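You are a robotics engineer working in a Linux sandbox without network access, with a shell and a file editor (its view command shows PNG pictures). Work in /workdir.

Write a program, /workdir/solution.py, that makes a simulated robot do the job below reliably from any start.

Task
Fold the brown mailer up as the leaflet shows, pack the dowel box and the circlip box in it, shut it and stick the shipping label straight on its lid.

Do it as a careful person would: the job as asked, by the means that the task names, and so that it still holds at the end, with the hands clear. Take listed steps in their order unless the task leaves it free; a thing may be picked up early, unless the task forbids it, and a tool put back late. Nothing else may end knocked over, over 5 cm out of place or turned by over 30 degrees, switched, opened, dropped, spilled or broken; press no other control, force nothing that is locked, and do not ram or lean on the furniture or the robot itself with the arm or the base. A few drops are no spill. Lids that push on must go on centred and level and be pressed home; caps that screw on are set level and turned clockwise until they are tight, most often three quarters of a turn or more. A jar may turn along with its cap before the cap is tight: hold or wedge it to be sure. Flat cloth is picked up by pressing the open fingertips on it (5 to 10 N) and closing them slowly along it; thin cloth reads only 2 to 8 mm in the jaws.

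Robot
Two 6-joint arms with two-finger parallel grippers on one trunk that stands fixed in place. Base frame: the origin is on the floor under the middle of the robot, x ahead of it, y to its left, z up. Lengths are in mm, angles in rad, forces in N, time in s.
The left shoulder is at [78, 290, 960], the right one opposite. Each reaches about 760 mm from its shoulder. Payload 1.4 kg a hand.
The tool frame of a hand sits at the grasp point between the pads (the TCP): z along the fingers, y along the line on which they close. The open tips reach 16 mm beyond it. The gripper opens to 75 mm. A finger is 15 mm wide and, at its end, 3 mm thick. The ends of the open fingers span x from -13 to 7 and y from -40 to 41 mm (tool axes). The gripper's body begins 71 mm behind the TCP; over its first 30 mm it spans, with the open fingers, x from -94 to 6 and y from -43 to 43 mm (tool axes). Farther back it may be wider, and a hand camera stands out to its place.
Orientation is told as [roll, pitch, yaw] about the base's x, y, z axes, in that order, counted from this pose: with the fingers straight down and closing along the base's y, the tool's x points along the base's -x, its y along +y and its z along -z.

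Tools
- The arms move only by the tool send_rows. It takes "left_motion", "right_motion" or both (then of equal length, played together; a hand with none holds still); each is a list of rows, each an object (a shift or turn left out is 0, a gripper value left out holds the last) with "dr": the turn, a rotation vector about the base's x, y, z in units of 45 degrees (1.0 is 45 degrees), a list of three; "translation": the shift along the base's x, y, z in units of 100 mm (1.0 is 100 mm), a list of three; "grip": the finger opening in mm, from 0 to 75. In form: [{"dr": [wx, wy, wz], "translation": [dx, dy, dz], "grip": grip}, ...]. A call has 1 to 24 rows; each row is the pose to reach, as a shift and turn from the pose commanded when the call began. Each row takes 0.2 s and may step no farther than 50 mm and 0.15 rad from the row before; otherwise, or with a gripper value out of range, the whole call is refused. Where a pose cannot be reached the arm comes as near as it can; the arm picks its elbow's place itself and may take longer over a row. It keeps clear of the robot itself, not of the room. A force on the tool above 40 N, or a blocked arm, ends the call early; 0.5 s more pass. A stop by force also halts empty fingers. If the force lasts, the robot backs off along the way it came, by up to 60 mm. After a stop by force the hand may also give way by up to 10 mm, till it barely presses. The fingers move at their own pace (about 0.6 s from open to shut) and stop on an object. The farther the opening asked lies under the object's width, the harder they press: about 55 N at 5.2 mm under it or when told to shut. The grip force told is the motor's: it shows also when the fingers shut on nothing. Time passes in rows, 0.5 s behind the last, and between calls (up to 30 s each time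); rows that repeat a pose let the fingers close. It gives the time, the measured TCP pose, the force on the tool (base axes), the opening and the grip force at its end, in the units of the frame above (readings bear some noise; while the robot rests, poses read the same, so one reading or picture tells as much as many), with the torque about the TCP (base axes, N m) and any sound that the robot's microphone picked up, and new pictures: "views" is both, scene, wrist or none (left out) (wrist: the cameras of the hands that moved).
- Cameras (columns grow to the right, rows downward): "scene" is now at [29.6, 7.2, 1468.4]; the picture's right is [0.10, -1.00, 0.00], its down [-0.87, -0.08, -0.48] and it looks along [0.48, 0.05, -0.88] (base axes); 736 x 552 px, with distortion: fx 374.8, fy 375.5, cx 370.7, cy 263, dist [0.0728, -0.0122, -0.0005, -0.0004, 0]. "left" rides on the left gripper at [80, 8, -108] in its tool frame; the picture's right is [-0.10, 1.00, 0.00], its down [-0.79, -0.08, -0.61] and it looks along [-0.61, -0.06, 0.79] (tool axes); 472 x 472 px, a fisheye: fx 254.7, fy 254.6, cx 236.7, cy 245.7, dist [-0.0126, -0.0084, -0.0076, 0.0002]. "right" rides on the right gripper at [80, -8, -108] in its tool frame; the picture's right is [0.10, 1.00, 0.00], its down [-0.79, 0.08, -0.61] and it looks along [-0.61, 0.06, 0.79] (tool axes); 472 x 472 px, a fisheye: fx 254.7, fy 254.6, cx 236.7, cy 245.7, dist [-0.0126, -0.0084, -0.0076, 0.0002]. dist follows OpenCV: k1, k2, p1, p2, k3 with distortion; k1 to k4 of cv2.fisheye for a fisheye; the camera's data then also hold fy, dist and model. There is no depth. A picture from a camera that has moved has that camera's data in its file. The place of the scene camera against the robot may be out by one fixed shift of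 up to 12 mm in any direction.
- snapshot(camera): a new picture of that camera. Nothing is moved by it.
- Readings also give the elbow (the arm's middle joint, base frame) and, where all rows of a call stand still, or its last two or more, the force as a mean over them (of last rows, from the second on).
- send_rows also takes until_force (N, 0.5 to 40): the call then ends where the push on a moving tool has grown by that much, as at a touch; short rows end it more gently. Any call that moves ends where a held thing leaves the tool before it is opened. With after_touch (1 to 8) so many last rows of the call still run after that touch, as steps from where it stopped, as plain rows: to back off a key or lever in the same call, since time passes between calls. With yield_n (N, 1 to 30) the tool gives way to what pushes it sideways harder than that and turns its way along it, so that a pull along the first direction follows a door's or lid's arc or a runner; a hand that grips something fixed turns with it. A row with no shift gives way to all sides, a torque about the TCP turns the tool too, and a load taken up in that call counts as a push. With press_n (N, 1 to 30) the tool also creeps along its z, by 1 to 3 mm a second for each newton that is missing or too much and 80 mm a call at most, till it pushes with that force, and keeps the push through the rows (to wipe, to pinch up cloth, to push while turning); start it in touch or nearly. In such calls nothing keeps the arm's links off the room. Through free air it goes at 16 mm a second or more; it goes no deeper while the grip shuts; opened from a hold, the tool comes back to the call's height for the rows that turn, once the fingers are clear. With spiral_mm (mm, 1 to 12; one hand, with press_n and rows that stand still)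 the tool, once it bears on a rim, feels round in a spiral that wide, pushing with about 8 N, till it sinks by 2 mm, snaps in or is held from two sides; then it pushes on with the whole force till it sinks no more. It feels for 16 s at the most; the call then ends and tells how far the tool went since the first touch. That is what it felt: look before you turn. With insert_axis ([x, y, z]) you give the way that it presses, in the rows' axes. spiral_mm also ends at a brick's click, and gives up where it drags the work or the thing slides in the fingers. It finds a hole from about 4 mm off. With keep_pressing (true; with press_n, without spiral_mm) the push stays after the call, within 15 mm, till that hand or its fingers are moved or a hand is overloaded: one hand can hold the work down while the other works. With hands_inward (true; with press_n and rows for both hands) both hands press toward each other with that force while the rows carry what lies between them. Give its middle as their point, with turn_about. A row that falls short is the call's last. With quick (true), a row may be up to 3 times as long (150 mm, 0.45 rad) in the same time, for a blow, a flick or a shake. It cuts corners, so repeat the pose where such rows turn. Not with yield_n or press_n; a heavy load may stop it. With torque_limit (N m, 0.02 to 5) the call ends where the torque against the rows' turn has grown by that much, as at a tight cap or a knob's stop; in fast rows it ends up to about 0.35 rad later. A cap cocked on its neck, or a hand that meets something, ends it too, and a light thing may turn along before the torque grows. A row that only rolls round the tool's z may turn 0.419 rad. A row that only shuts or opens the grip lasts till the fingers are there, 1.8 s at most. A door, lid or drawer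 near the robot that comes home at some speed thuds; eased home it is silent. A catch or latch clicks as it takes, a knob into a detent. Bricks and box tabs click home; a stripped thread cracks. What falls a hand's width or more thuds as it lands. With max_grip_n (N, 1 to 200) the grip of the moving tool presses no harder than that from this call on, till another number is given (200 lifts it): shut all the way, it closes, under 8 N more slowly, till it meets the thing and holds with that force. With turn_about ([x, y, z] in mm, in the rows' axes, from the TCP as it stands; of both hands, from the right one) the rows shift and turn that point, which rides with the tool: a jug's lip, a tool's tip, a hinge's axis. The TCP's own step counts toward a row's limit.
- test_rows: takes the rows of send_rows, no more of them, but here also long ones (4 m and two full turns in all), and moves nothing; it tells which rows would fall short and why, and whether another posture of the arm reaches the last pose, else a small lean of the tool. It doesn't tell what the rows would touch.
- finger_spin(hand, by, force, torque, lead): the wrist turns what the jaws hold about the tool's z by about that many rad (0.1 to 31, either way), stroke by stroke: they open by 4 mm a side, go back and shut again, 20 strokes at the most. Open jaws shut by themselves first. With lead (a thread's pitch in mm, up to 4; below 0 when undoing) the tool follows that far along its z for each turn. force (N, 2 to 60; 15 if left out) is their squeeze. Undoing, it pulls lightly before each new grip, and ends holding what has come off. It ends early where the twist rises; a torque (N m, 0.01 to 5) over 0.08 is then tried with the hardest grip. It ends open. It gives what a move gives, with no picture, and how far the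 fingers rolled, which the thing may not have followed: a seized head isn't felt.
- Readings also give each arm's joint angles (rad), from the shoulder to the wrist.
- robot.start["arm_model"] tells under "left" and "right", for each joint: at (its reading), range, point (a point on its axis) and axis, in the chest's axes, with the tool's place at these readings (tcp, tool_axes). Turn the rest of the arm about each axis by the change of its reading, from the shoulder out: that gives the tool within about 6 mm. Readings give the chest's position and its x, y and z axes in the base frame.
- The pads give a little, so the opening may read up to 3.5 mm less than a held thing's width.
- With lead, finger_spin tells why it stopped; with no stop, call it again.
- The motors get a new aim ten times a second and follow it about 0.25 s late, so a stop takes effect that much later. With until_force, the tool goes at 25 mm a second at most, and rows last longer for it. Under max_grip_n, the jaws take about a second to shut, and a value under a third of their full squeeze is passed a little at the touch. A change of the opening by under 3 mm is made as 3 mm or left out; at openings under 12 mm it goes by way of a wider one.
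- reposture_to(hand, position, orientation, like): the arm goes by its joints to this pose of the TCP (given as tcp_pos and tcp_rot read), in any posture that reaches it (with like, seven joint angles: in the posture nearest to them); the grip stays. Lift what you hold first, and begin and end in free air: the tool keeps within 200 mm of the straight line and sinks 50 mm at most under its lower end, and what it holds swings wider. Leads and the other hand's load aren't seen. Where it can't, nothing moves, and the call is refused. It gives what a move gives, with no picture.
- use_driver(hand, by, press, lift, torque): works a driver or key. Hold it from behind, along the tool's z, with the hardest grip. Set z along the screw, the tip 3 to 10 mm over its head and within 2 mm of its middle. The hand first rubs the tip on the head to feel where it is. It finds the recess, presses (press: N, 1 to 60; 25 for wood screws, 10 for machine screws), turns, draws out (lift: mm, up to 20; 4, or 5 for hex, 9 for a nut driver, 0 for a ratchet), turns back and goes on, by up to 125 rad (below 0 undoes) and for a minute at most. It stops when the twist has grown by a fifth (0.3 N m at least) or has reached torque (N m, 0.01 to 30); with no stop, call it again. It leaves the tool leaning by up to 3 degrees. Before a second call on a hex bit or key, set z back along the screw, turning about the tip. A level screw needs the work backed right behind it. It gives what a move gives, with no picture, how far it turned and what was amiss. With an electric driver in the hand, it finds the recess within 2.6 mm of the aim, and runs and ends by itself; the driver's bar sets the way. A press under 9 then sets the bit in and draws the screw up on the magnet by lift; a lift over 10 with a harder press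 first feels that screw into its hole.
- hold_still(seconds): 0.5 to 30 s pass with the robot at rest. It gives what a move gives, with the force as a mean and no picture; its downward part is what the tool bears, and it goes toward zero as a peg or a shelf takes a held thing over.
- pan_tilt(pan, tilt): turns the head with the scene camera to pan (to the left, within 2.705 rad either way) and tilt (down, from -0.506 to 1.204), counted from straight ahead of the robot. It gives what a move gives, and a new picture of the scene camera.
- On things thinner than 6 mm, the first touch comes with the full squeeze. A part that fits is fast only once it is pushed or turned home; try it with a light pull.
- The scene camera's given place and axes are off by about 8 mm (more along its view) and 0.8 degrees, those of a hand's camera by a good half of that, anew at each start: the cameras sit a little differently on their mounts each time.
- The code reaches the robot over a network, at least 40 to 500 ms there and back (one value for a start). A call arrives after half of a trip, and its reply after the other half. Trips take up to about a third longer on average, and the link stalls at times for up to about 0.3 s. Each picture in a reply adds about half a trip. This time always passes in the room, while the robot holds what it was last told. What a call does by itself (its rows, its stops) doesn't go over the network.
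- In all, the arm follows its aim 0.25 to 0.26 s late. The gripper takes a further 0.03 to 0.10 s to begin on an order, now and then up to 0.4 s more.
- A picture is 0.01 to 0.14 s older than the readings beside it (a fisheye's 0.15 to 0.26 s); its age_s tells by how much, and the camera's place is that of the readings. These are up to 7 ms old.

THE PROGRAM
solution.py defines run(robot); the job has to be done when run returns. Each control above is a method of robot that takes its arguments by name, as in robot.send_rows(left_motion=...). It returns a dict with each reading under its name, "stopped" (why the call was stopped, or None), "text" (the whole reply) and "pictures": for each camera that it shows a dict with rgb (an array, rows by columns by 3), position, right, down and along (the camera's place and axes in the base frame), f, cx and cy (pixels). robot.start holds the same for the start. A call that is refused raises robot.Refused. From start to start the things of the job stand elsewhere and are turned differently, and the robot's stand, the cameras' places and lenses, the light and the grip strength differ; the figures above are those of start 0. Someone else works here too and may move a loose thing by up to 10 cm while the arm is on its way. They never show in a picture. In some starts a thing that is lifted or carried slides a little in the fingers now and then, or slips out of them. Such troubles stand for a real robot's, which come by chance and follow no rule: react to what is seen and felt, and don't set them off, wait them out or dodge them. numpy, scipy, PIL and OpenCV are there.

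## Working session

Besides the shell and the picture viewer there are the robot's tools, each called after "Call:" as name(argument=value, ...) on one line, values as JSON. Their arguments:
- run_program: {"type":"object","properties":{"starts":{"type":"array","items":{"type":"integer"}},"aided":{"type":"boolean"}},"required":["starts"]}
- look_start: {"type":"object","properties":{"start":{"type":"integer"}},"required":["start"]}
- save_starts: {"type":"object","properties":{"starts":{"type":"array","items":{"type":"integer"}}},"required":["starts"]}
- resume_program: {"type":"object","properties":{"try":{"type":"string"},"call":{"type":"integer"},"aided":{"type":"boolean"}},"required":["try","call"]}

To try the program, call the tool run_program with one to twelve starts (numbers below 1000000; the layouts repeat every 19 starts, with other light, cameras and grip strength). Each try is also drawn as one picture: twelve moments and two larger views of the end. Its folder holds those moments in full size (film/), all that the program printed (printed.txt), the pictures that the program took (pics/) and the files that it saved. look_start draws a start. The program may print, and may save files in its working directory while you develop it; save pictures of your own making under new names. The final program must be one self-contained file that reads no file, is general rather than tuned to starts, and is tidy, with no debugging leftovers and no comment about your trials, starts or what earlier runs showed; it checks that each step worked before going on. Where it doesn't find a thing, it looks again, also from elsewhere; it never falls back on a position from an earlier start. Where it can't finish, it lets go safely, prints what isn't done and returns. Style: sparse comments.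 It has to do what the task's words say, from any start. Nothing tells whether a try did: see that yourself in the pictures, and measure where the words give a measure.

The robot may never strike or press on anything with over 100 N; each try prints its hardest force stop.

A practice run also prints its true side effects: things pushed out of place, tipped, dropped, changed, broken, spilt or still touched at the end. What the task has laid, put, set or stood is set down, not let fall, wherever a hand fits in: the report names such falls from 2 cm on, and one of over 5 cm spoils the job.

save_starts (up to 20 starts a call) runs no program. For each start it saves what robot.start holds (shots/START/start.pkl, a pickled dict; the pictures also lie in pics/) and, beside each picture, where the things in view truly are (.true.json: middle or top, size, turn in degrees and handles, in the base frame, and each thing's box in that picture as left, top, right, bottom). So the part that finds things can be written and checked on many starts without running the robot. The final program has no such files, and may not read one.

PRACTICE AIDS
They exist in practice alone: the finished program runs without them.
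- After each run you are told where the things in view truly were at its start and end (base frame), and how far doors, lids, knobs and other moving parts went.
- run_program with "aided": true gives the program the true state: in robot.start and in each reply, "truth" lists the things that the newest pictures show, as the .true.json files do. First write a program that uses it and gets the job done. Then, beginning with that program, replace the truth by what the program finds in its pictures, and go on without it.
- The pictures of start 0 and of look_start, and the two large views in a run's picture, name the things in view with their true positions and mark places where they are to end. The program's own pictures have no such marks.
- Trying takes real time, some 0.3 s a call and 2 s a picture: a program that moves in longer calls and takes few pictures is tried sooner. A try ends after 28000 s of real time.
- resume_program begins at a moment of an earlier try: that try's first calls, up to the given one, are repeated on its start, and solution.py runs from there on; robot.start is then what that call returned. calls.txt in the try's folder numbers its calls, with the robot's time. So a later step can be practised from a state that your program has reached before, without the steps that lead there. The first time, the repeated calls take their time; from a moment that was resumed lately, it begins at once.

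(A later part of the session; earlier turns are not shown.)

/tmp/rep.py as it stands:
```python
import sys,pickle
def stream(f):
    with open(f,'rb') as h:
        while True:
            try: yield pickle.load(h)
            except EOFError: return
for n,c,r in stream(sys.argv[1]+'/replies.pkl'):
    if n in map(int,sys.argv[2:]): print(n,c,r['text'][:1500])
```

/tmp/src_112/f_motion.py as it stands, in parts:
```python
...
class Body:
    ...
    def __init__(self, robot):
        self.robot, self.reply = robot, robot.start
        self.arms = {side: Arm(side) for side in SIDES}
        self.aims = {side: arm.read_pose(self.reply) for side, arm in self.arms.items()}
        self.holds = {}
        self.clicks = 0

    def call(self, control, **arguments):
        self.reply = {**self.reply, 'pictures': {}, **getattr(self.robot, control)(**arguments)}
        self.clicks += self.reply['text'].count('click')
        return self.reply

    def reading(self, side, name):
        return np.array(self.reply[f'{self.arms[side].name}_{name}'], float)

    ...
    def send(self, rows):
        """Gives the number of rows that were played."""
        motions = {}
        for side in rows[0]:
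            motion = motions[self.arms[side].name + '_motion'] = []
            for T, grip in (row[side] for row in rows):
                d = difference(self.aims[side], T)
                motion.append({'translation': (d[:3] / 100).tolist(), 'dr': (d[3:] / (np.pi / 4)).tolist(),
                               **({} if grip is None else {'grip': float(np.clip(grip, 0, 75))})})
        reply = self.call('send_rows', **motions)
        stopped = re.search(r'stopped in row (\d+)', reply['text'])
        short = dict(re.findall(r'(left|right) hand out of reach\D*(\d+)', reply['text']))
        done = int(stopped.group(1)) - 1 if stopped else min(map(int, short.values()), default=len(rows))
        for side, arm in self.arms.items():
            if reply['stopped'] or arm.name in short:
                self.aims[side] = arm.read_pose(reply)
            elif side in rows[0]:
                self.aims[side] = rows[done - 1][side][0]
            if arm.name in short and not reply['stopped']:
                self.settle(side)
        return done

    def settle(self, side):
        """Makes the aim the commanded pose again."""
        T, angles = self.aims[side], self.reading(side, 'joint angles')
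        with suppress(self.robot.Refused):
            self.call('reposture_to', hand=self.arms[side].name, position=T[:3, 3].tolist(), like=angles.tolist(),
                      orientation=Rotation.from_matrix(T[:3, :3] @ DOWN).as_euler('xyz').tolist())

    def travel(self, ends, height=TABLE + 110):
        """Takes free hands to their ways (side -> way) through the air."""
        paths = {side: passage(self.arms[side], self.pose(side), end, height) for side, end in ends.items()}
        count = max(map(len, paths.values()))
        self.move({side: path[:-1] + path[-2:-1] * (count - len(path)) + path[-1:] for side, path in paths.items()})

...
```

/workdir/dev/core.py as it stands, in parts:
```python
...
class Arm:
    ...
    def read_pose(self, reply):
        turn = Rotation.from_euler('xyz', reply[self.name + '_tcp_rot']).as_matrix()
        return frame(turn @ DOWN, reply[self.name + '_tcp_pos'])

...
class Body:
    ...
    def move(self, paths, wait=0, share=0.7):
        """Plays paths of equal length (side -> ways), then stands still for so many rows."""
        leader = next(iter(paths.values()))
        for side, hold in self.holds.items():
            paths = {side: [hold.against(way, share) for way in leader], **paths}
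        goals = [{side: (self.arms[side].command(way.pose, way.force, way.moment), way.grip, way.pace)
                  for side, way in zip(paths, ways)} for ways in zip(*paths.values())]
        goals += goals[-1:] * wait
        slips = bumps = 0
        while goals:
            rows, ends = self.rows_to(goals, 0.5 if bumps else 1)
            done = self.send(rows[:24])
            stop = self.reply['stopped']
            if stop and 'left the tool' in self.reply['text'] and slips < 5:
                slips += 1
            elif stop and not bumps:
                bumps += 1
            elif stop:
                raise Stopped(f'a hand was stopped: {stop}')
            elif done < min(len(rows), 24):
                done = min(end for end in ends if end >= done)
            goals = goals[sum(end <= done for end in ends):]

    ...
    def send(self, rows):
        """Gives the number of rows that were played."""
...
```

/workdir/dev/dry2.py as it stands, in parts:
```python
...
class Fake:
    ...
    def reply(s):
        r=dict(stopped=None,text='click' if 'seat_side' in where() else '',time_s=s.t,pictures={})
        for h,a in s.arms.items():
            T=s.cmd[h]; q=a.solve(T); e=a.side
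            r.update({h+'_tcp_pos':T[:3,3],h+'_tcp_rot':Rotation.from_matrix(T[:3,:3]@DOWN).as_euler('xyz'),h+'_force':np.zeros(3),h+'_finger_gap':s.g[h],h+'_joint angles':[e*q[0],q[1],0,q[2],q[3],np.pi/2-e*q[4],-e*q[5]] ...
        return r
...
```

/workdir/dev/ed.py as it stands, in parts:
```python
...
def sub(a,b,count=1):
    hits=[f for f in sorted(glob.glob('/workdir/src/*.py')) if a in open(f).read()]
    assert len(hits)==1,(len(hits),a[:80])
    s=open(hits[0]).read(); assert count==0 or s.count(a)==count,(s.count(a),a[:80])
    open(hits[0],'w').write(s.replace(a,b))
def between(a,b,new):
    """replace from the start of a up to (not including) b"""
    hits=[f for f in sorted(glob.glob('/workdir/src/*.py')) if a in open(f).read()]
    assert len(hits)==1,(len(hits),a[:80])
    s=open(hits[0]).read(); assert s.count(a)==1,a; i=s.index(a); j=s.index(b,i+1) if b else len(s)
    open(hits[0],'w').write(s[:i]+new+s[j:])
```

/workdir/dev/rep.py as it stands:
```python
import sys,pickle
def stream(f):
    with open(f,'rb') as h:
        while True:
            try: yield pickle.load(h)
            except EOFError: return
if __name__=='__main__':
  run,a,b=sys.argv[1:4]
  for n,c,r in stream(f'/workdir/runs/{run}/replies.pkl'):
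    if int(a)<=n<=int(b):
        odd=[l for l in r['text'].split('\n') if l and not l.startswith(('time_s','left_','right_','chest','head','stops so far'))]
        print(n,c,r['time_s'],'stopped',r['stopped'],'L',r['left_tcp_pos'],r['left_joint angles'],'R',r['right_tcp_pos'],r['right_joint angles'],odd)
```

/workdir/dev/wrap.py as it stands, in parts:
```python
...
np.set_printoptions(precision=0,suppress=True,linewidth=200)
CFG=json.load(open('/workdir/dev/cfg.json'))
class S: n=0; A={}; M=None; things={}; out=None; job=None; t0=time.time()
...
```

```bash
cd /workdir && grep -B2 -A3 "reposture" runs/113_start129/calls.txt; grep -B2 -A3 "out of reach" runs/113_start129/log.txt | cut -c1-220; n=$(grep reposture runs/113_start129/calls.txt | head -1 | cut -d' ' -f1); python /tmp/rep.py runs/113_start129 $((n-1)) $n | grep -v "^chest\|^head\|joints allow\|elbow"
```

```text
64 134.9 s snapshot
65 137.7 s send_rows
66 138.5 s reposture_to
67 139.3 s send_rows
68 140.1 s reposture_to
69 145.5 s send_rows
70 148.1 s send_rows
71 150.1 s send_rows
63 raise_front/press/press R[15. 92. -1.] lag[ 2. -0. -2.] f[-1.  2. 17.] g0.0 M410,-33,-97 
64   fit card [413. -38. -98.] share 0.99 err 2.9,-5.4,-0.5 bw=-0(-0) [1]
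65 !! left hand out of reach, approached as far as the arm can: row 9 (row 9: the arm would meet the other arm; short by 23.0 mm and 0.14 rad)
67 !! left hand out of reach, approached as far as the arm can: row 1 (row 1: the arm would meet the other arm; short by 16.0 mm and 0.017 rad)
69 raise_front/hook L[ -52. -122.    0.] lag[ 0. -2.  0.] f[-1. -1.  6.] g29.7 M410,-33,-97 
70 raise_front/hook L[ -52. -113.   19.] lag[ 1.  3. -3.] f[-1. -6. -1.] g30.2 M411,-33,-97 z746 t4 bw=4
71 raise_front/hook L[ -52. -113.   19.] lag[-3. -0. -2.] f[-1. -6.  0.] g30.4 M411,-33,-97 z744 t3 
65 send_rows time_s: 137.7
left_tcp_pos: [332.6, 64.5, 860.8]
left_tcp_rot: [0.133, 0.225, -1.571]
left_force: [-0.2, 0.0, 0.7]
left_moment: [-0.06, -0.03, -0.03]
left_finger_gap: 29.9
left_grip_force: 0.2
left_joint angles: [0.899, 0.621, 0.0, 1.552, 1.063, 1.815, -0.675]
left hand out of reach, approached as far as the arm can: row 9 (row 9: the arm would meet the other arm; short by 23.0 mm and 0.14 rad)
right_tcp_pos: [504.6, -57.5, 758.2]
right_tcp_rot: [0.274, -0.608, 1.455]
right_force: [0.8, 2.1, 17.2]
right_moment: [0.0, 0.06, -0.01]
right_finger_gap: 0.0
right_grip_force: 45.9
right_joint angles: [0.361, 1.239, 0.0, 0.799, 1.087, 0.911, -1.176]
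66 reposture_to time_s: 138.5
left_tcp_pos: [332.7, 64.4, 860.8]
left_tcp_rot: [0.133, 0.223, -1.571]
left_force: [-0.2, -0.5, -0.3]
left_moment: [0.0, 0.02, 0.0]
left_finger_gap: 29.9
left_grip_force: 0.1
left_joint angles: [0.899, 0.621, 0.0, 1.552, 1.061, 1.813, -0.675]
right_tcp_pos: [504.5, -57.4, 758.2]
right_tcp_rot: [0.274, -0.608, 1.455]
right_force: [1.4, 0.7, 17.4]
right_moment: [0.03, 0.05, 0.04]
right_finger_gap: 0.0
right_grip_force: 46.2
right_joint angles: [0.361, 1.239, 0.0, 0.799, 1.087, 0.911, -1.176]
```

```bash
cd /workdir && cat dev/ed.py && cat > /tmp/e1.py <<'E'
import sys; sys.path.insert(0,'/workdir/dev')
from ed import *
sub("""        self.holds = {}
        self.clicks = 0
""","""        self.holds, self.adrift = {}, set()
        self.clicks = 0
""")
sub("""                self.aims[side] = arm.read_pose(reply)
            elif side in rows[0]:
                self.aims[side] = rows[done - 1][side][0]
            if arm.name in short and not reply['stopped']:
                self.settle(side)
        return done
""","""                self.aims[side] = arm.read_pose(reply)
                self.adrift.add(side)
            elif side in rows[0]:
                self.aims[side] = rows[done - 1][side][0]
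            if arm.name in short and not reply['stopped'] or f'{arm.name} hand): the arm was blocked' in reply['text']:
                self.settle(side)
        return done
""")
between('    def settle(self, side):','    def travel(self, ends','''    def settle(self, side):
        """After a stop the commanded pose is known only roughly; this makes it the pose at which the hand stands."""
        pose = self.arms[side].read_pose(self.reply)
        position, turn, joints = (self.reading(side, name).tolist() for name in ('tcp_pos', 'tcp_rot', 'joint angles'))
        with suppress(self.robot.Refused):
            self.call('reposture_to', hand=self.arms[side].name, position=position, orientation=turn, like=joints)
            self.aims[side] = pose
            self.adrift.discard(side)

''')
sub('''through the air."""
''','''through the air."""
        for side in self.adrift.intersection(ends):
            self.settle(side)
''')
E
python /tmp/e1.py; sed -n '/def send/,/def press/p' src/f_motion.py; awk 'length>120' src/*.py
```

```text
import glob
def sub(a,b,count=1):
    hits=[f for f in sorted(glob.glob('/workdir/src/*.py')) if a in open(f).read()]
    assert len(hits)==1,(len(hits),a[:80])
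    s=open(hits[0]).read(); assert count==0 or s.count(a)==count,(s.count(a),a[:80])
    open(hits[0],'w').write(s.replace(a,b))
def between(a,b,new):
    """replace from the start of a up to (not including) b"""
    hits=[f for f in sorted(glob.glob('/workdir/src/*.py')) if a in open(f).read()]
    assert len(hits)==1,(len(hits),a[:80])
    s=open(hits[0]).read(); assert s.count(a)==1,a; i=s.index(a); j=s.index(b,i+1) if b else len(s)
    open(hits[0],'w').write(s[:i]+new+s[j:])
    def send(self, rows):
        """Gives the number of rows that were played."""
        motions = {}
        for side in rows[0]:
            motion = motions[self.arms[side].name + '_motion'] = []
            for T, grip in (row[side] for row in rows):
                d = difference(self.aims[side], T)
                motion.append({'translation': (d[:3] / 100).tolist(), 'dr': (d[3:] / (np.pi / 4)).tolist(),
                               **({} if grip is None else {'grip': float(np.clip(grip, 0, 75))})})
        reply = self.call('send_rows', **motions)
        stopped = re.search(r'stopped in row (\d+)', reply['text'])
        short = dict(re.findall(r'(left|right) hand out of reach\D*(\d+)', reply['text']))
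        done = int(stopped.group(1)) - 1 if stopped else min(map(int, short.values()), default=len(rows))
        for side, arm in self.arms.items():
            if reply['stopped'] or arm.name in short:
                self.aims[side] = arm.read_pose(reply)
                self.adrift.add(side)
            elif side in rows[0]:
                self.aims[side] = rows[done - 1][side][0]
            if arm.name in short and not reply['stopped'] or f'{arm.name} hand): the arm was blocked' in reply['text']:
                self.settle(side)
        return done

    def settle(self, side):
        """After a stop the commanded pose is known only roughly; this makes it the pose at which the hand stands."""
        pose = self.arms[side].read_pose(self.reply)
        position, turn, joints = (self.reading(side, name).tolist() for name in ('tcp_pos', 'tcp_rot', 'joint angles'))
        with suppress(self.robot.Refused):
            self.call('reposture_to', hand=self.arms[side].name, position=position, orientation=turn, like=joints)
            self.aims[side] = pose
            self.adrift.discard(side)

    def travel(self, ends, height=TABLE + 110):
        """Takes free hands to their ways (side -> way) through the air."""
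        for side in self.adrift.intersection(ends):
            self.settle(side)
        paths = {side: passage(self.arms[side], self.pose(side), end, height) for side, end in ends.items()}
        count = max(map(len, paths.values()))
        self.move({side: path[:-1] + path[-2:-1] * (count - len(path)) + path[-1:] for side, path in paths.items()})

    def press(self, side, way):
```

```bash
cd /workdir && cat > /tmp/e2.py <<'E'
import sys; sys.path.insert(0,'/workdir/dev')
from ed import *
sub("""            done = self.send(rows[:24])
            stop = self.reply['stopped']
            if stop and 'left the tool' in self.reply['text'] and slips < 5:
""","""            done, reply = self.send(rows[:24])
            stop = reply['stopped']
            if stop and 'left the tool' in reply['text'] and slips < 5:
""")
sub('"""Gives the number of rows that were played."""','"""Gives the number of rows that were played, and the reply."""')
sub("""                self.settle(side)
        return done
""","""                self.settle(side)
        return done, reply
""")
E
python /tmp/e2.py; grep -n "\.send(" src/*.py dev/*.py | grep -v "core\|final_"; python build.py dev; cat dev/dry2.py | head -60; cat src/g_paths.py | sed -n '1,60p'
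```

```text
src/f_motion.py:108:            done, reply = self.send(rows[:24])
# kinematic dry run of the real program: dry2.py layout...
import sys,os; sys.path.insert(0,'/workdir/dev')
import pickle,inspect,time,numpy as np
import core
from core import *
from plan import room_of
from scipy.spatial import cKDTree
class Refused(Exception): pass
def where(): return '/'.join(f.function for f in inspect.stack(0)[::-1] if f.filename.endswith('core.py') and f.function not in('move','send','call','<lambda>','<listcomp>','<dictcomp>'))[-50:]
def dense(P):
    n=len(P); i=np.arange(n); return np.vstack([P]+[(P+P[(i+k)%n])/2 for k in (1,2,n//2,n//3)])
class Fake:
    Refused=Refused
    def __init__(s,i):
        s.start=pickle.load(open(f'/workdir/shots/{i}/start.pkl','rb')); s.t=0; s.n=0; s.pics=0
        s.arms={a.name:a for a in (Arm(1),Arm(-1))}; s.cmd={h:a.read_pose(s.start) for h,a in s.arms.items()}; s.g={h:75 for h in s.arms}; s.job=None; s.seen=set()
    def reply(s):
        r=dict(stopped=None,text='click' if 'seat_side' in where() else '',time_s=s.t,pictures={})
        for h,a in s.arms.items():
            T=s.cmd[h]; q=a.solve(T); e=a.side
            r.update({h+'_tcp_pos':T[:3,3],h+'_tcp_rot':Rotation.from_matrix(T[:3,:3]@DOWN).as_euler('xyz'),h+'_force':np.zeros(3),h+'_finger_gap':s.g[h],h+'_joint angles':[e*q[0],q[1],0,q[2],q[3],np.pi/2-e*q[4],-e*q[5]]})
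        return r
    def snapshot(s,camera): s.n+=1; s.pics+=1; return s.reply()
    def pan_tilt(s,**k): s.n+=1; s.pics+=1; s.t+=1; return s.reply()
    def reposture_to(s,**k): s.n+=1; return s.reply()
    def hold_still(s,seconds): s.n+=1; s.t+=seconds; return s.reply()
    def send_rows(s,left_motion=None,right_motion=None,**k):
        s.n+=1; C=dict(s.cmd); rows={h:m for h,m in(('left',left_motion),('right',right_motion)) if m}; N=len(next(iter(rows.values()))); s.t+=.2*N+.5; worst=99; card=99; low=999; plate=99; jr=99; leaf=feed=99
        wh=where(); tree=None
        assert N<=24 and len({len(m) for m in rows.values()})==1
        for i in range(N):
            for h,m in rows.items():
                T=frame(rotation(np.array(m[i]['dr'])*np.pi/4)@C[h][:3,:3],C[h][:3,3]+np.array(m[i]['translation'])*100); P=s.cmd[h]
                d=difference(P,T); assert np.linalg.norm(d[:3])<=50 and np.linalg.norm(d[3:])<=.15,(where(),d)
                s.cmd[h]=T; s.g[h]=m[i].get('grip',s.g[h]); q=s.arms[h].solve(T)
                if joint_room(q)<jr: jr=joint_room(q); jw=(h,int(np.minimum(q-LOWEST,HIGHEST-q).argmin()))
            if (i%2==0 or i==N-1) and not s.job.body.holds.get(99):
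                cl={}
                for h,a in s.arms.items():
                    hold=s.job.body.holds.get(a.side)
                    q=a.solve(hold.pose) if hold else a.true_joints(a.solve(s.cmd[h]))
                    cl[h]=np.vstack([dense(p) for p in a.solids(q,s.g[h])[:-1]])
                    if h in rows:
                        plate=min(plate,CHEST.distance(cl[h]).min())
                        if s.job.room and wh.endswith('travel') and a.side not in s.job.body.holds and 'drag' not in wh and 'press' not in wh and 'hook' not in wh:
                            if tree is None: tree=cKDTree(np.vstack([np.vstack([o.mean(0)+(o-o.mean(0))*t for t in np.linspace(.1,1,10)]) for o in s.job.mailer.outlines(1)]))
                            card=min(card,tree.query(cl[h])[0].min())
                        if s.job.room: leaf=min(leaf,s.job.room.leaflet.distance(cl[h]).min()); feed=min(feed,s.job.room.feeder.distance(cl[h]).min())
                worst=min(worst,cKDTree(cl['left']).query(cl['right'])[0].min())
        o=''
        if worst<20: o+=f' hands {worst:.0f}'
        if card<12: o+=f' card {card:.0f}'
        if plate<18: o+=f' plate {plate:.0f}'
        if jr<2: o+=f' joint {jw} {jr:.0f}'
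        if leaf<15: o+=f' leaf {leaf:.0f}'
        if feed<15 and 'take_label' not in where(): o+=f' feeder {feed:.0f}'
        if o: print('  ',s.n,where(),o)
        return s.reply()
def go(i):
    f=Fake(i); job=f.job=Job(f); arms,table,lf,label,m,boxes=room_of(i)
# ---------------------------------------------------------------- paths in the mailer's frame

FRONT_CREASE, BACK_CREASE, SIDE_CREASE = vec(0, -54, 1.5), vec(0, 54, 1.5), vec(88, 0, 1.5)
LID_CREASE, TUCK_CREASE = vec(0, 54, 62.5), vec(15, 54, 167)
OUT = vec(1, 0, 0)
HEIGHT = 63.0


def forth(angle):
    return vec(0, -cosd(angle), sind(angle))


def back(angle):
    return vec(0, cosd(angle), sind(angle))


def aside(angle):
    return vec(cosd(angle), 0, sind(angle))


def hand(yaw, pitch, roll=0):
    """At no turn the fingers point down and close along X, with the camera toward the front."""
    return rz(90 + yaw) @ ry(pitch) @ rx(roll) @ DOWN


def banked(bank, pitch=-20):
    return ry(bank) @ hand(0, pitch)


def pad(opening, finger=1):
    return TIP + (0, finger * opening / 2, 0)


FACING = planar((0, 0, -90))
PARKED = Way((440, 230, 260), hand(0, 0), TCP, 75, pace=45)
LOOKS = [Way(point, hand(*turn), TCP, 75, pace=45) for point, turn in (
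    ((117, 281, 114), (-7, -1, 5)), ((190, 313, 130), (54, -39, 33)), ((156, 413, 148), (92, -5, 12)),
    ((195, 375, 127), (123, -38, -33)), ((149, 345, 143), (87, -5, -35)))]
SCOUTING = Way((310, 470, 180), hand(25, -38), grip=0, pace=45)
REST = Way((195, -10, 140), hand(65, -28), pace=45)


class Hook:
    """Lifts the edge of a flat flap by the friction of one pad, then works that pad under it."""

    def __init__(self, crease, direction, reach, yaw, finger, opening, lift, push):
        self.edge = lambda angle: crease + direction(angle) * reach
        corner, out = vec(-13, finger * opening / 2, 13), direction(0)

        def turn(t, twist=0):
            return hand(yaw - finger * (7 - 5 * t - twist), 16 - 34 * t, -finger * (12 + 4 * t))

        start = Way(self.edge(0), turn(0), corner, opening, pace=20)
        self.above = start.but(7 * out + 12 * UP)
        self.land = [start.but(7 * out - UP, pace=5), start.but(7 * out, force=-6.8 * UP, pace=7)]
        self.pick = [start.but(force=-out * push * part - UP * down)
                     for part, down in ((0.5, 8), (1, 8), (1, 6.8), (1, 3.2))]
        self.pick += [start.but(self.edge(lift * t) - self.edge(0),
                                force=direction(lift * t + 90) * t - direction(lift * t) * push)
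                      for t in (0.1, 0.35, 0.65, 1)]
```

Call:
run_program(starts=[119,133,134,135,136,137,139,140,141,142,143,144], aided=true)

```text
start 119: the program ran to its end; ended at 996 s after 439 calls; force stops 1, the hardest at 40 N; side effects: none; picture: runs/114_start119/film.png
truly, at the start (base frame, mm): brown mailer middle [460.0, 105.0, 741.0], turned -105.0 degrees; dowel box middle [629.0, -118.0, 748.0], turned -35.0 degrees; brown mailer inside top [463.0, 104.0, 743.0], turned -105.0 degrees; circlip box middle [600.0, -224.0, 749.0], turned -100.0 degrees; shipping label middle [566.0, 466.0, 815.0], turned -122.0 degrees; brown mailer left front ear middle [408.0, 232.0, 741.0], turned to -0.0 degrees (shut 90.0, open 0.0); brown mailer front wall middle [378.0, 128.0, 741.0], turned to 0.0 degrees (shut 90.0, open 0.0); brown mailer left outer wall middle [491.0, 220.0, 741.0], turned to -0.0 degrees (shut 90.0, open 0.0); brown mailer left wall top middle [500.0, 253.0, 741.0], turned to 0.0 degrees (shut 90.0, open 0.0); brown mailer left inner wall middle [509.0, 285.0, 741.0], turned to 0.0 degrees (shut 90.0, open 0.0); brown mailer left back ear middle [568.0, 188.0, 741.0], turned to 0.0 degrees (shut 90.0, open 0.0); brown mailer right front ear middle [351.0, 22.0, 741.0], turned to -0.0 degrees (shut 90.0, open 0.0); brown mailer back wall middle [541.0, 83.0, 741.0], turned to -0.0 degrees (shut 90.0, open 0.0); brown mailer right outer wall middle [428.0, -10.0, 741.0], turned to -0.0 degrees (shut 90.0, open 0.0); label feeder middle [603.0, 443.0, 777.0], turned -122.0 degrees; brown mailer left lid wing middle [648.0, 156.0, 741.0], turned to 0.0 degrees (shut 90.0, open 0.0)
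truly, at the end (base frame, mm): brown mailer middle [419.0, -22.0, 741.0], turned -86.0 degrees; dowel box middle [426.0, -46.0, 751.0], turned 4.0 degrees; brown mailer inside top [423.0, -21.0, 743.0], turned -86.0 degrees; shipping label middle [427.0, -39.0, 802.0], turned -85.0 degrees; lead boot middle [399.0, 595.0, 749.0], turned -90.0 degrees; lead boot middle [399.0, 650.0, 749.0], turned -90.0 degrees; lead boot middle [399.0, 705.0, 749.0], turned -90.0 degrees; brown mailer right wall top middle [425.0, -107.0, 803.0], turned to 85.7 degrees (shut 90.0, open 0.0); brown mailer right front ear middle [395.0, -109.0, 771.0], turned to 89.5 degrees (shut 90.0, open 0.0); ignition lead middle [550.0, 589.0, 745.0]; label feeder middle [603.0, 443.0, 777.0], turned -122.0 degrees; brown mailer right outer wall middle [425.0, -110.0, 772.0], turned to 89.6 degrees (shut 90.0, open 0.0)
truly, parts that move: brown mailer left front ear turns from 90 (shut) to 0 (open) degrees: -0 at the start, -75.9 to 152.3 on the way, 89.5 at the end; brown mailer front wall turns from 90 (shut) to 0 (open) degrees: 0 at the start, 0 to 160.4 on the way, 89.3 at the end; brown mailer left outer wall turns from 90 (shut) to 0 (open) degrees: -0 at the start, -0 to 90.5 on the way, 89.6 at the end; brown mailer left wall top turns from 90 (shut) to 0 (open) degrees: 0 at the start, 0 to 98.9 on the way, 92.6 at the end; brown mailer left inner wall turns from 90 (shut) to 0 (open) degrees: 0 at the start, 0 to 109 on the way, 86.7 at the end; brown mailer left back ear turns from 90 (shut) to 0 (open) degrees: 0 at the start, -20.3 to 151.7 on the way, 89.5 at the end; brown mailer right front ear turns from 90 (shut) to 0 (open) degrees: -0 at the start, -75.9 to 156.4 on the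 way, 89.5 at the end; brown mailer back wall turns from 90 (shut) to 0 (open) degrees: -0 at the start, -0 to 145.4 on the way, 91.1 at the end
end

start 133: the program ran to its end; ended at 745 s after 352 calls; force stops 1, the hardest at 40 N; side effects: none; picture: runs/114_start133/film.png
truly, at the start (base frame, mm): brown mailer middle [323.0, 43.0, 741.0], turned -91.0 degrees; dowel box middle [564.0, -256.0, 748.0], turned -102.0 degrees; brown mailer inside top [327.0, 42.0, 743.0], turned -91.0 degrees; circlip box middle [464.0, -216.0, 749.0], turned -3.0 degrees; shipping label middle [511.0, 326.0, 815.0], turned -60.0 degrees; brown mailer left outer wall middle [325.0, 162.0, 741.0], turned to -0.0 degrees (shut 90.0, open 0.0); brown mailer left wall top middle [326.0, 195.0, 741.0], turned to 0.0 degrees (shut 90.0, open 0.0); brown mailer left front ear middle [242.0, 153.0, 741.0], turned to -0.0 degrees (shut 90.0, open 0.0); brown mailer left inner wall middle [326.0, 229.0, 741.0], turned to 0.0 degrees (shut 90.0, open 0.0); brown mailer left back ear middle [408.0, 150.0, 741.0], turned to 0.0 degrees (shut 90.0, open 0.0); brown mailer front wall middle [239.0, 44.0, 741.0], turned to 0.0 degrees (shut 90.0, open 0.0); brown mailer back wall middle [408.0, 41.0, 741.0], turned to -0.0 degrees (shut 90.0, open 0.0); brown mailer left lid wing middle [493.0, 139.0, 741.0], turned to 0.0 degrees (shut 90.0, open 0.0); brown mailer lid middle [491.0, 40.0, 741.0], turned to -0.0 degrees (shut 90.0, open 0.0); brown mailer right front ear middle [238.0, -65.0, 741.0], turned to -0.0 degrees (shut 90.0, open 0.0); brown mailer right outer wall middle [321.0, -76.0, 741.0], turned to -0.0 degrees (shut 90.0, open 0.0)
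truly, at the end (base frame, mm): brown mailer middle [379.0, -2.0, 741.0], turned -87.0 degrees; brown mailer inside top [383.0, -2.0, 743.0], turned -87.0 degrees; shipping label middle [381.0, -22.0, 802.0], turned -87.0 degrees; lead boot middle [249.0, 545.0, 749.0], turned -90.0 degrees; lead boot middle [249.0, 600.0, 749.0], turned -90.0 degrees; ignition lead middle [400.0, 539.0, 745.0]; lead boot middle [249.0, 655.0, 749.0], turned -90.0 degrees; ignition lead middle [400.0, 594.0, 745.0]; ignition lead middle [400.0, 649.0, 745.0]; label feeder middle [548.0, 348.0, 777.0], turned -60.0 degrees; lead boot middle [551.0, 545.0, 749.0], turned -90.0 degrees; brown mailer left wall top middle [374.0, 83.0, 803.0], turned to 90.3 degrees (shut 90.0, open 0.0); brown mailer right wall top middle [383.0, -87.0, 803.0], turned to 84.8 degrees (shut 90.0, open 0.0); brown mailer right front ear middle [353.0, -89.0, 771.0], turned to 89.5 degrees (shut 90.0, open 0.0); brown mailer left front ear middle [344.0, 81.0, 771.0], turned to 89.5 degrees (shut 90.0, open 0.0); lead boot middle [551.0, 600.0, 749.0], turned -90.0 degrees
truly, parts that move: brown mailer left outer wall turns from 90 (shut) to 0 (open) degrees: -0 at the start, -0 to 90.5 on the way, 89.5 at the end; brown mailer left wall top turns from 90 (shut) to 0 (open) degrees: 0 at the start, 0 to 98.9 on the way, 90.3 at the end; brown mailer left front ear turns from 90 (shut) to 0 (open) degrees: -0 at the start, -73.2 to 157.1 on the way, 89.5 at the end; brown mailer left inner wall turns from 90 (shut) to 0 (open) degrees: 0 at the start, -0.3 to 111.4 on the way, 89 at the end; brown mailer left back ear turns from 90 (shut) to 0 (open) degrees: 0 at the start, -28.1 to 156.3 on the way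, 89.5 at the end; brown mailer front wall turns from 90 (shut) to 0 (open) degrees: 0 at the start, 0 to 159.5 on the way, 89.3 at the end; brown mailer back wall turns from 90 (shut) to 0 (open) degrees: -0 at the start, -0 to 148.6 on the way, 91.1 at the end; brown mailer left lid wing turns from 90 (shut) to 0 (open) degrees: 0 at the start, -1.5 to 172 on the way, 103.2 at the end
end

start 134: the program ran to its end; ended at 808 s after 377 calls; force stops 0; side effects: none; picture: runs/114_start134/film.png
truly, at the start (base frame, mm): brown mailer middle [459.0, 17.0, 741.0], turned 153.0 degrees; dowel box middle [549.0, -294.0, 748.0], turned 144.0 degrees; brown mailer inside top [457.0, 13.0, 743.0], turned 153.0 degrees; circlip box middle [353.0, -437.0, 749.0], turned -11.0 degrees; shipping label middle [518.0, 240.0, 815.0], turned -90.0 degrees; brown mailer right wall top middle [322.0, 85.0, 741.0], turned to 0.0 degrees (shut 90.0, open 0.0); brown mailer right outer wall middle [352.0, 70.0, 741.0], turned to -0.0 degrees (shut 90.0, open 0.0); brown mailer right inner wall middle [292.0, 100.0, 741.0], turned to 0.0 degrees (shut 90.0, open 0.0); brown mailer right front ear middle [399.0, 140.0, 741.0], turned to -0.0 degrees (shut 90.0, open 0.0); brown mailer right back ear middle [325.0, -9.0, 741.0], turned to 0.0 degrees (shut 90.0, open 0.0); brown mailer front wall middle [497.0, 92.0, 741.0], turned to 0.0 degrees (shut 90.0, open 0.0); brown mailer back wall middle [421.0, -59.0, 741.0], turned to -0.0 degrees (shut 90.0, open 0.0); brown mailer right lid wing middle [295.0, -89.0, 741.0], turned to 0.0 degrees (shut 90.0, open 0.0); brown mailer tuck flap middle [349.0, -204.0, 741.0], turned to -0.0 degrees (shut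 90.0, open 0.0); brown mailer lid middle [384.0, -133.0, 741.0], turned to -0.0 degrees (shut 90.0, open 0.0); label feeder middle [561.0, 240.0, 777.0], turned -90.0 degrees
truly, at the end (base frame, mm): brown mailer middle [398.0, -23.0, 741.0], turned -87.0 degrees; brown mailer inside top [402.0, -22.0, 743.0], turned -87.0 degrees; circlip box middle [396.0, 13.0, 752.0], turned 3.0 degrees; shipping label middle [401.0, -40.0, 802.0], turned -86.0 degrees; lead boot middle [299.0, 445.0, 749.0], turned -90.0 degrees; lead boot middle [299.0, 500.0, 749.0], turned -90.0 degrees; lead boot middle [299.0, 555.0, 749.0], turned -90.0 degrees; ignition lead middle [450.0, 439.0, 745.0]; ignition lead middle [450.0, 494.0, 745.0]; ignition lead middle [450.0, 549.0, 745.0]; brown mailer right wall top middle [403.0, -108.0, 803.0], turned to 80.9 degrees (shut 90.0, open 0.0); brown mailer right front ear middle [373.0, -109.0, 771.0], turned to 89.5 degrees (shut 90.0, open 0.0); brown mailer right outer wall middle [403.0, -111.0, 772.0], turned to 89.6 degrees (shut 90.0, open 0.0); brown mailer right inner wall middle [403.0, -104.0, 774.0], turned to 98.3 degrees (shut 90.0, open 0.0); lead boot middle [601.0, 445.0, 749.0], turned -90.0 degrees; label feeder middle [561.0, 240.0, 777.0], turned -90.0 degrees
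truly, parts that move: brown mailer right wall top turns from 90 (shut) to 0 (open) degrees: 0 at the start, 0 to 94.2 on the way, 80.9 at the end; brown mailer right outer wall turns from 90 (shut) to 0 (open) degrees: -0 at the start, -0 to 90.4 on the way, 89.6 at the end; brown mailer right inner wall turns from 90 (shut) to 0 (open) degrees: 0 at the start, -1.4 to 110.4 on the way, 98.3 at the end; brown mailer right front ear turns from 90 (shut) to 0 (open) degrees: -0 at the start, -71.9 to 156.5 on the way, 89.5 at the end; brown mailer right back ear turns from 90 (shut) to 0 (open) degrees: 0 at the start, -28.2 to 138.3 on the way, 89.5 at the end; brown mailer front wall turns from 90 (shut) to 0 (open) degrees: 0 at the start, 0 to 159.1 on the way, 89.3 at the end; brown mailer back wall turns from 90 (shut) to 0 (open) degrees: -0 at the start, -0 to 148.6 on the way, 91.1 at the end; brown mailer right lid wing turns from 90 (shut) to 0 (open) degrees: 0 at the start, -1.5 to 172 on the way, 100.5 at the end
end

start 135: the program ran to its end; ended at 798 s after 339 calls; force stops 1, the hardest at 40 N; side effects: none; picture: runs/114_start135/film.png
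truly, at the start (base frame, mm): brown mailer middle [426.0, -30.0, 741.0], turned -83.0 degrees; dowel box middle [580.0, -194.0, 748.0], turned 133.0 degrees; brown mailer inside top [430.0, -30.0, 743.0], turned -83.0 degrees; circlip box middle [374.0, -335.0, 749.0], turned -161.0 degrees; shipping label middle [502.0, 404.0, 815.0], turned -96.0 degrees; brown mailer right front ear middle [357.0, -149.0, 741.0], turned to -0.0 degrees (shut 90.0, open 0.0); brown mailer left front ear middle [329.0, 67.0, 741.0], turned to -0.0 degrees (shut 90.0, open 0.0); brown mailer right outer wall middle [441.0, -148.0, 741.0], turned to -0.0 degrees (shut 90.0, open 0.0); brown mailer right wall top middle [446.0, -182.0, 741.0], turned to 0.0 degrees (shut 90.0, open 0.0); brown mailer left wall top middle [406.0, 121.0, 741.0], turned to 0.0 degrees (shut 90.0, open 0.0); brown mailer left inner wall middle [401.0, 154.0, 741.0], turned to 0.0 degrees (shut 90.0, open 0.0); brown mailer right inner wall middle [450.0, -215.0, 741.0], turned to 0.0 degrees (shut 90.0, open 0.0); brown mailer left outer wall middle [410.0, 88.0, 741.0], turned to -0.0 degrees (shut 90.0, open 0.0); brown mailer front wall middle [342.0, -41.0, 741.0], turned to 0.0 degrees (shut 90.0, open 0.0); brown mailer right back ear middle [522.0, -127.0, 741.0], turned to 0.0 degrees (shut 90.0, open 0.0); brown mailer left back ear middle [494.0, 88.0, 741.0], turned to 0.0 degrees (shut 90.0, open 0.0)
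truly, at the end (base frame, mm): brown mailer middle [379.0, -9.0, 741.0], turned -90.0 degrees; brown mailer inside top [383.0, -9.0, 743.0], turned -90.0 degrees; shipping label middle [380.0, -24.0, 802.0], turned -90.0 degrees; lead boot middle [349.0, 545.0, 749.0], turned -90.0 degrees; lead boot middle [349.0, 600.0, 749.0], turned -90.0 degrees; lead boot middle [349.0, 655.0, 749.0], turned -90.0 degrees; ignition lead middle [500.0, 539.0, 745.0]; label feeder middle [545.0, 399.0, 777.0], turned -96.0 degrees; ignition lead middle [500.0, 594.0, 745.0]; brown mailer right wall top middle [379.0, -94.0, 803.0], turned to 87.4 degrees (shut 90.0, open 0.0); brown mailer right front ear middle [348.0, -94.0, 771.0], turned to 89.5 degrees (shut 90.0, open 0.0); brown mailer right outer wall middle [379.0, -97.0, 772.0], turned to 89.5 degrees (shut 90.0, open 0.0); ignition lead middle [500.0, 649.0, 745.0]; brown mailer right inner wall middle [379.0, -90.0, 773.0], turned to 91.9 degrees (shut 90.0, open 0.0); brown mailer right lid wing middle [380.0, -81.0, 778.0], turned to 102.7 degrees (shut 90.0, open 0.0); brown mailer left wall top middle [379.0, 76.0, 802.0], turned to 91.7 degrees (shut 90.0, open 0.0)
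truly, parts that move: brown mailer right front ear turns from 90 (shut) to 0 (open) degrees: -0 at the start, -73.9 to 156.7 on the way, 89.5 at the end; brown mailer left front ear turns from 90 (shut) to 0 (open) degrees: -0 at the start, -73.9 to 154.6 on the way, 89.5 at the end; brown mailer right outer wall turns from 90 (shut) to 0 (open) degrees: -0 at the start, -0 to 90.5 on the way, 89.5 at the end; brown mailer right wall top turns from 90 (shut) to 0 (open) degrees: 0 at the start, 0 to 98.8 on the way, 87.4 at the end; brown mailer left wall top turns from 90 (shut) to 0 (open) degrees: 0 at the start, 0 to 96.3 on the way, 91.7 at the end; brown mailer left inner wall turns from 90 (shut) to 0 (open) degrees: 0 at the start, -3.7 to 104.5 on the way, 87.6 at the end; brown mailer right inner wall turns from 90 (shut) to 0 (open) degrees: 0 at the start, -3.8 to 112.9 on the way, 91.9 at the end; brown mailer left outer wall turns from 90 (shut) to 0 (open) degrees: -0 at the start, -0 to 90.4 on the way, 89.6 at the end
end

start 136: the program ran to its end; ended at 778 s after 360 calls; force stops 0; side effects: none; picture: runs/114_start136/film.png
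truly, at the start (base frame, mm): brown mailer middle [405.0, -4.0, 741.0], turned 164.0 degrees; dowel box middle [577.0, -271.0, 748.0], turned -169.0 degrees; brown mailer inside top [404.0, -8.0, 743.0], turned 164.0 degrees; circlip box middle [307.0, -302.0, 749.0], turned 154.0 degrees; shipping label middle [455.0, 355.0, 815.0], turned -127.0 degrees; brown mailer right front ear middle [323.0, 106.0, 741.0], turned to -0.0 degrees (shut 90.0, open 0.0); brown mailer right outer wall middle [290.0, 29.0, 741.0], turned to -0.0 degrees (shut 90.0, open 0.0); brown mailer right wall top middle [258.0, 39.0, 741.0], turned to 0.0 degrees (shut 90.0, open 0.0); brown mailer right inner wall middle [226.0, 48.0, 741.0], turned to 0.0 degrees (shut 90.0, open 0.0); brown mailer front wall middle [428.0, 77.0, 741.0], turned to 0.0 degrees (shut 90.0, open 0.0); brown mailer right back ear middle [277.0, -53.0, 741.0], turned to 0.0 degrees (shut 90.0, open 0.0); brown mailer right lid wing middle [263.0, -137.0, 741.0], turned to 0.0 degrees (shut 90.0, open 0.0); brown mailer back wall middle [381.0, -85.0, 741.0], turned to -0.0 degrees (shut 90.0, open 0.0); brown mailer lid middle [358.0, -165.0, 741.0], turned to -0.0 degrees (shut 90.0, open 0.0); brown mailer tuck flap middle [336.0, -241.0, 741.0], turned to -0.0 degrees (shut 90.0, open 0.0); brown mailer left front ear middle [532.0, 46.0, 741.0], turned to -0.0 degrees (shut 90.0, open 0.0)
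truly, at the end (base frame, mm): brown mailer middle [404.0, -7.0, 741.0], turned -87.0 degrees; brown mailer inside top [408.0, -7.0, 743.0], turned -87.0 degrees; circlip box middle [403.0, 27.0, 752.0], turned -178.0 degrees; shipping label middle [408.0, -22.0, 802.0], turned -86.0 degrees; lead boot middle [249.0, 495.0, 749.0], turned -90.0 degrees; lead boot middle [249.0, 550.0, 749.0], turned -90.0 degrees; lead boot middle [249.0, 605.0, 749.0], turned -90.0 degrees; ignition lead middle [400.0, 489.0, 745.0]; ignition lead middle [400.0, 544.0, 745.0]; ignition lead middle [400.0, 599.0, 745.0]; label feeder middle [489.0, 329.0, 777.0], turned -127.0 degrees; lead boot middle [551.0, 495.0, 749.0], turned -90.0 degrees; lead boot middle [551.0, 550.0, 749.0], turned -90.0 degrees; brown mailer right wall top middle [408.0, -93.0, 803.0], turned to 83.9 degrees (shut 90.0, open 0.0); brown mailer right front ear middle [377.0, -94.0, 771.0], turned to 89.5 degrees (shut 90.0, open 0.0); lead boot middle [551.0, 605.0, 749.0], turned -90.0 degrees
truly, parts that move: brown mailer right front ear turns from 90 (shut) to 0 (open) degrees: -0 at the start, -74.7 to 155.9 on the way, 89.5 at the end; brown mailer right outer wall turns from 90 (shut) to 0 (open) degrees: -0 at the start, -0 to 90.4 on the way, 89.6 at the end; brown mailer right wall top turns from 90 (shut) to 0 (open) degrees: 0 at the start, 0 to 91.2 on the way, 83.9 at the end; brown mailer right inner wall turns from 90 (shut) to 0 (open) degrees: 0 at the start, -0.5 to 108.8 on the way, 95.4 at the end; brown mailer front wall turns from 90 (shut) to 0 (open) degrees: 0 at the start, 0 to 160 on the way, 89.3 at the end; brown mailer right back ear turns from 90 (shut) to 0 (open) degrees: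 0 at the start, -30.3 to 137.3 on the way, 89.5 at the end; brown mailer right lid wing turns from 90 (shut) to 0 (open) degrees: 0 at the start, -1.5 to 172 on the way, 101.8 at the end; brown mailer back wall turns from 90 (shut) to 0 (open) degrees: -0 at the start, -0 to 149.2 on the way, 91.1 at the end
end

start 137: the program ran to its end; ended at 596 s after 331 calls; force stops 0; side effects: none; picture: runs/114_start137/film.png
truly, at the start (base frame, mm): brown mailer middle [354.0, -57.0, 741.0], turned -100.0 degrees; dowel box middle [518.0, -352.0, 748.0], turned -79.0 degrees; brown mailer inside top [358.0, -57.0, 743.0], turned -100.0 degrees; circlip box middle [320.0, -363.0, 749.0], turned -121.0 degrees; shipping label middle [444.0, 198.0, 815.0], turned -74.0 degrees; brown mailer left front ear middle [291.0, 65.0, 741.0], turned to -0.0 degrees (shut 90.0, open 0.0); brown mailer right inner wall middle [321.0, -240.0, 741.0], turned to 0.0 degrees (shut 90.0, open 0.0); brown mailer right wall top middle [327.0, -207.0, 741.0], turned to 0.0 degrees (shut 90.0, open 0.0); brown mailer front wall middle [271.0, -42.0, 741.0], turned to 0.0 degrees (shut 90.0, open 0.0); brown mailer right outer wall middle [333.0, -174.0, 741.0], turned to -0.0 degrees (shut 90.0, open 0.0); brown mailer left outer wall middle [374.0, 60.0, 741.0], turned to -0.0 degrees (shut 90.0, open 0.0); brown mailer right front ear middle [253.0, -149.0, 741.0], turned to -0.0 degrees (shut 90.0, open 0.0); brown mailer left wall top middle [380.0, 94.0, 741.0], turned to 0.0 degrees (shut 90.0, open 0.0); brown mailer right back ear middle [417.0, -178.0, 741.0], turned to 0.0 degrees (shut 90.0, open 0.0); brown mailer left inner wall middle [386.0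, 127.0, 741.0], turned to 0.0 degrees (shut 90.0, open 0.0); brown mailer left back ear middle [454.0, 36.0, 741.0], turned to 0.0 degrees (shut 90.0, open 0.0)
truly, at the end (base frame, mm): brown mailer middle [367.0, -59.0, 741.0], turned -98.0 degrees; dowel box middle [518.0, -352.0, 748.0], turned -79.0 degrees; brown mailer inside top [371.0, -59.0, 743.0], turned -98.0 degrees; circlip box middle [306.0, -436.0, 749.0], turned 0.0 degrees; shipping label middle [444.0, 198.0, 815.0], turned -74.0 degrees; lead boot middle [249.0, 445.0, 749.0], turned -90.0 degrees; lead boot middle [249.0, 500.0, 749.0], turned -90.0 degrees; lead boot middle [249.0, 555.0, 749.0], turned -90.0 degrees; ignition lead middle [400.0, 439.0, 745.0]; ignition lead middle [400.0, 494.0, 745.0]; ignition lead middle [400.0, 549.0, 745.0]; brown mailer right lid wing middle [427.0, -167.0, 851.0], turned to -0.6 degrees (shut 90.0, open 0.0); brown mailer right wall top middle [355.0, -143.0, 803.0], turned to 80.3 degrees (shut 90.0, open 0.0); brown mailer right outer wall middle [355.0, -146.0, 772.0], turned to 89.6 degrees (shut 90.0, open 0.0); brown mailer right inner wall middle [356.0, -139.0, 774.0], turned to 98.9 degrees (shut 90.0, open 0.0); lead boot middle [551.0, 445.0, 749.0], turned -90.0 degrees
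truly, parts that move: brown mailer left front ear turns from 90 (shut) to 0 (open) degrees: -0 at the start, -72.3 to 155.3 on the way, 89.5 at the end; brown mailer right inner wall turns from 90 (shut) to 0 (open) degrees: 0 at the start, -1.3 to 113.8 on the way, 98.9 at the end; brown mailer right wall top turns from 90 (shut) to 0 (open) degrees: 0 at the start, 0 to 98.8 on the way, 80.3 at the end; brown mailer front wall turns from 90 (shut) to 0 (open) degrees: 0 at the start, 0 to 159.2 on the way, 91.2 at the end; brown mailer right outer wall turns from 90 (shut) to 0 (open) degrees: -0 at the start, -0 to 90.4 on the way, 89.6 at the end; brown mailer left outer wall turns from 90 (shut) to 0 (open) degrees: -0 at the start, -0 to 90.4 on the way, 89.6 at the end; brown mailer right front ear turns from 90 (shut) to 0 (open) degrees: -0 at the start, -72.3 to 155.7 on the way, 89.5 at the end; brown mailer left wall top turns from 90 (shut) to 0 (open) degrees: 0 at the start, 0 to 99.1 on the way, 91.8 at the end
FAILED 8 packing the circlip box is not in the mailer call 321

start 139: the program ran to its end; ended at 814 s after 374 calls; force stops 1, the hardest at 40 N; side effects: none; picture: runs/114_start139/film.png
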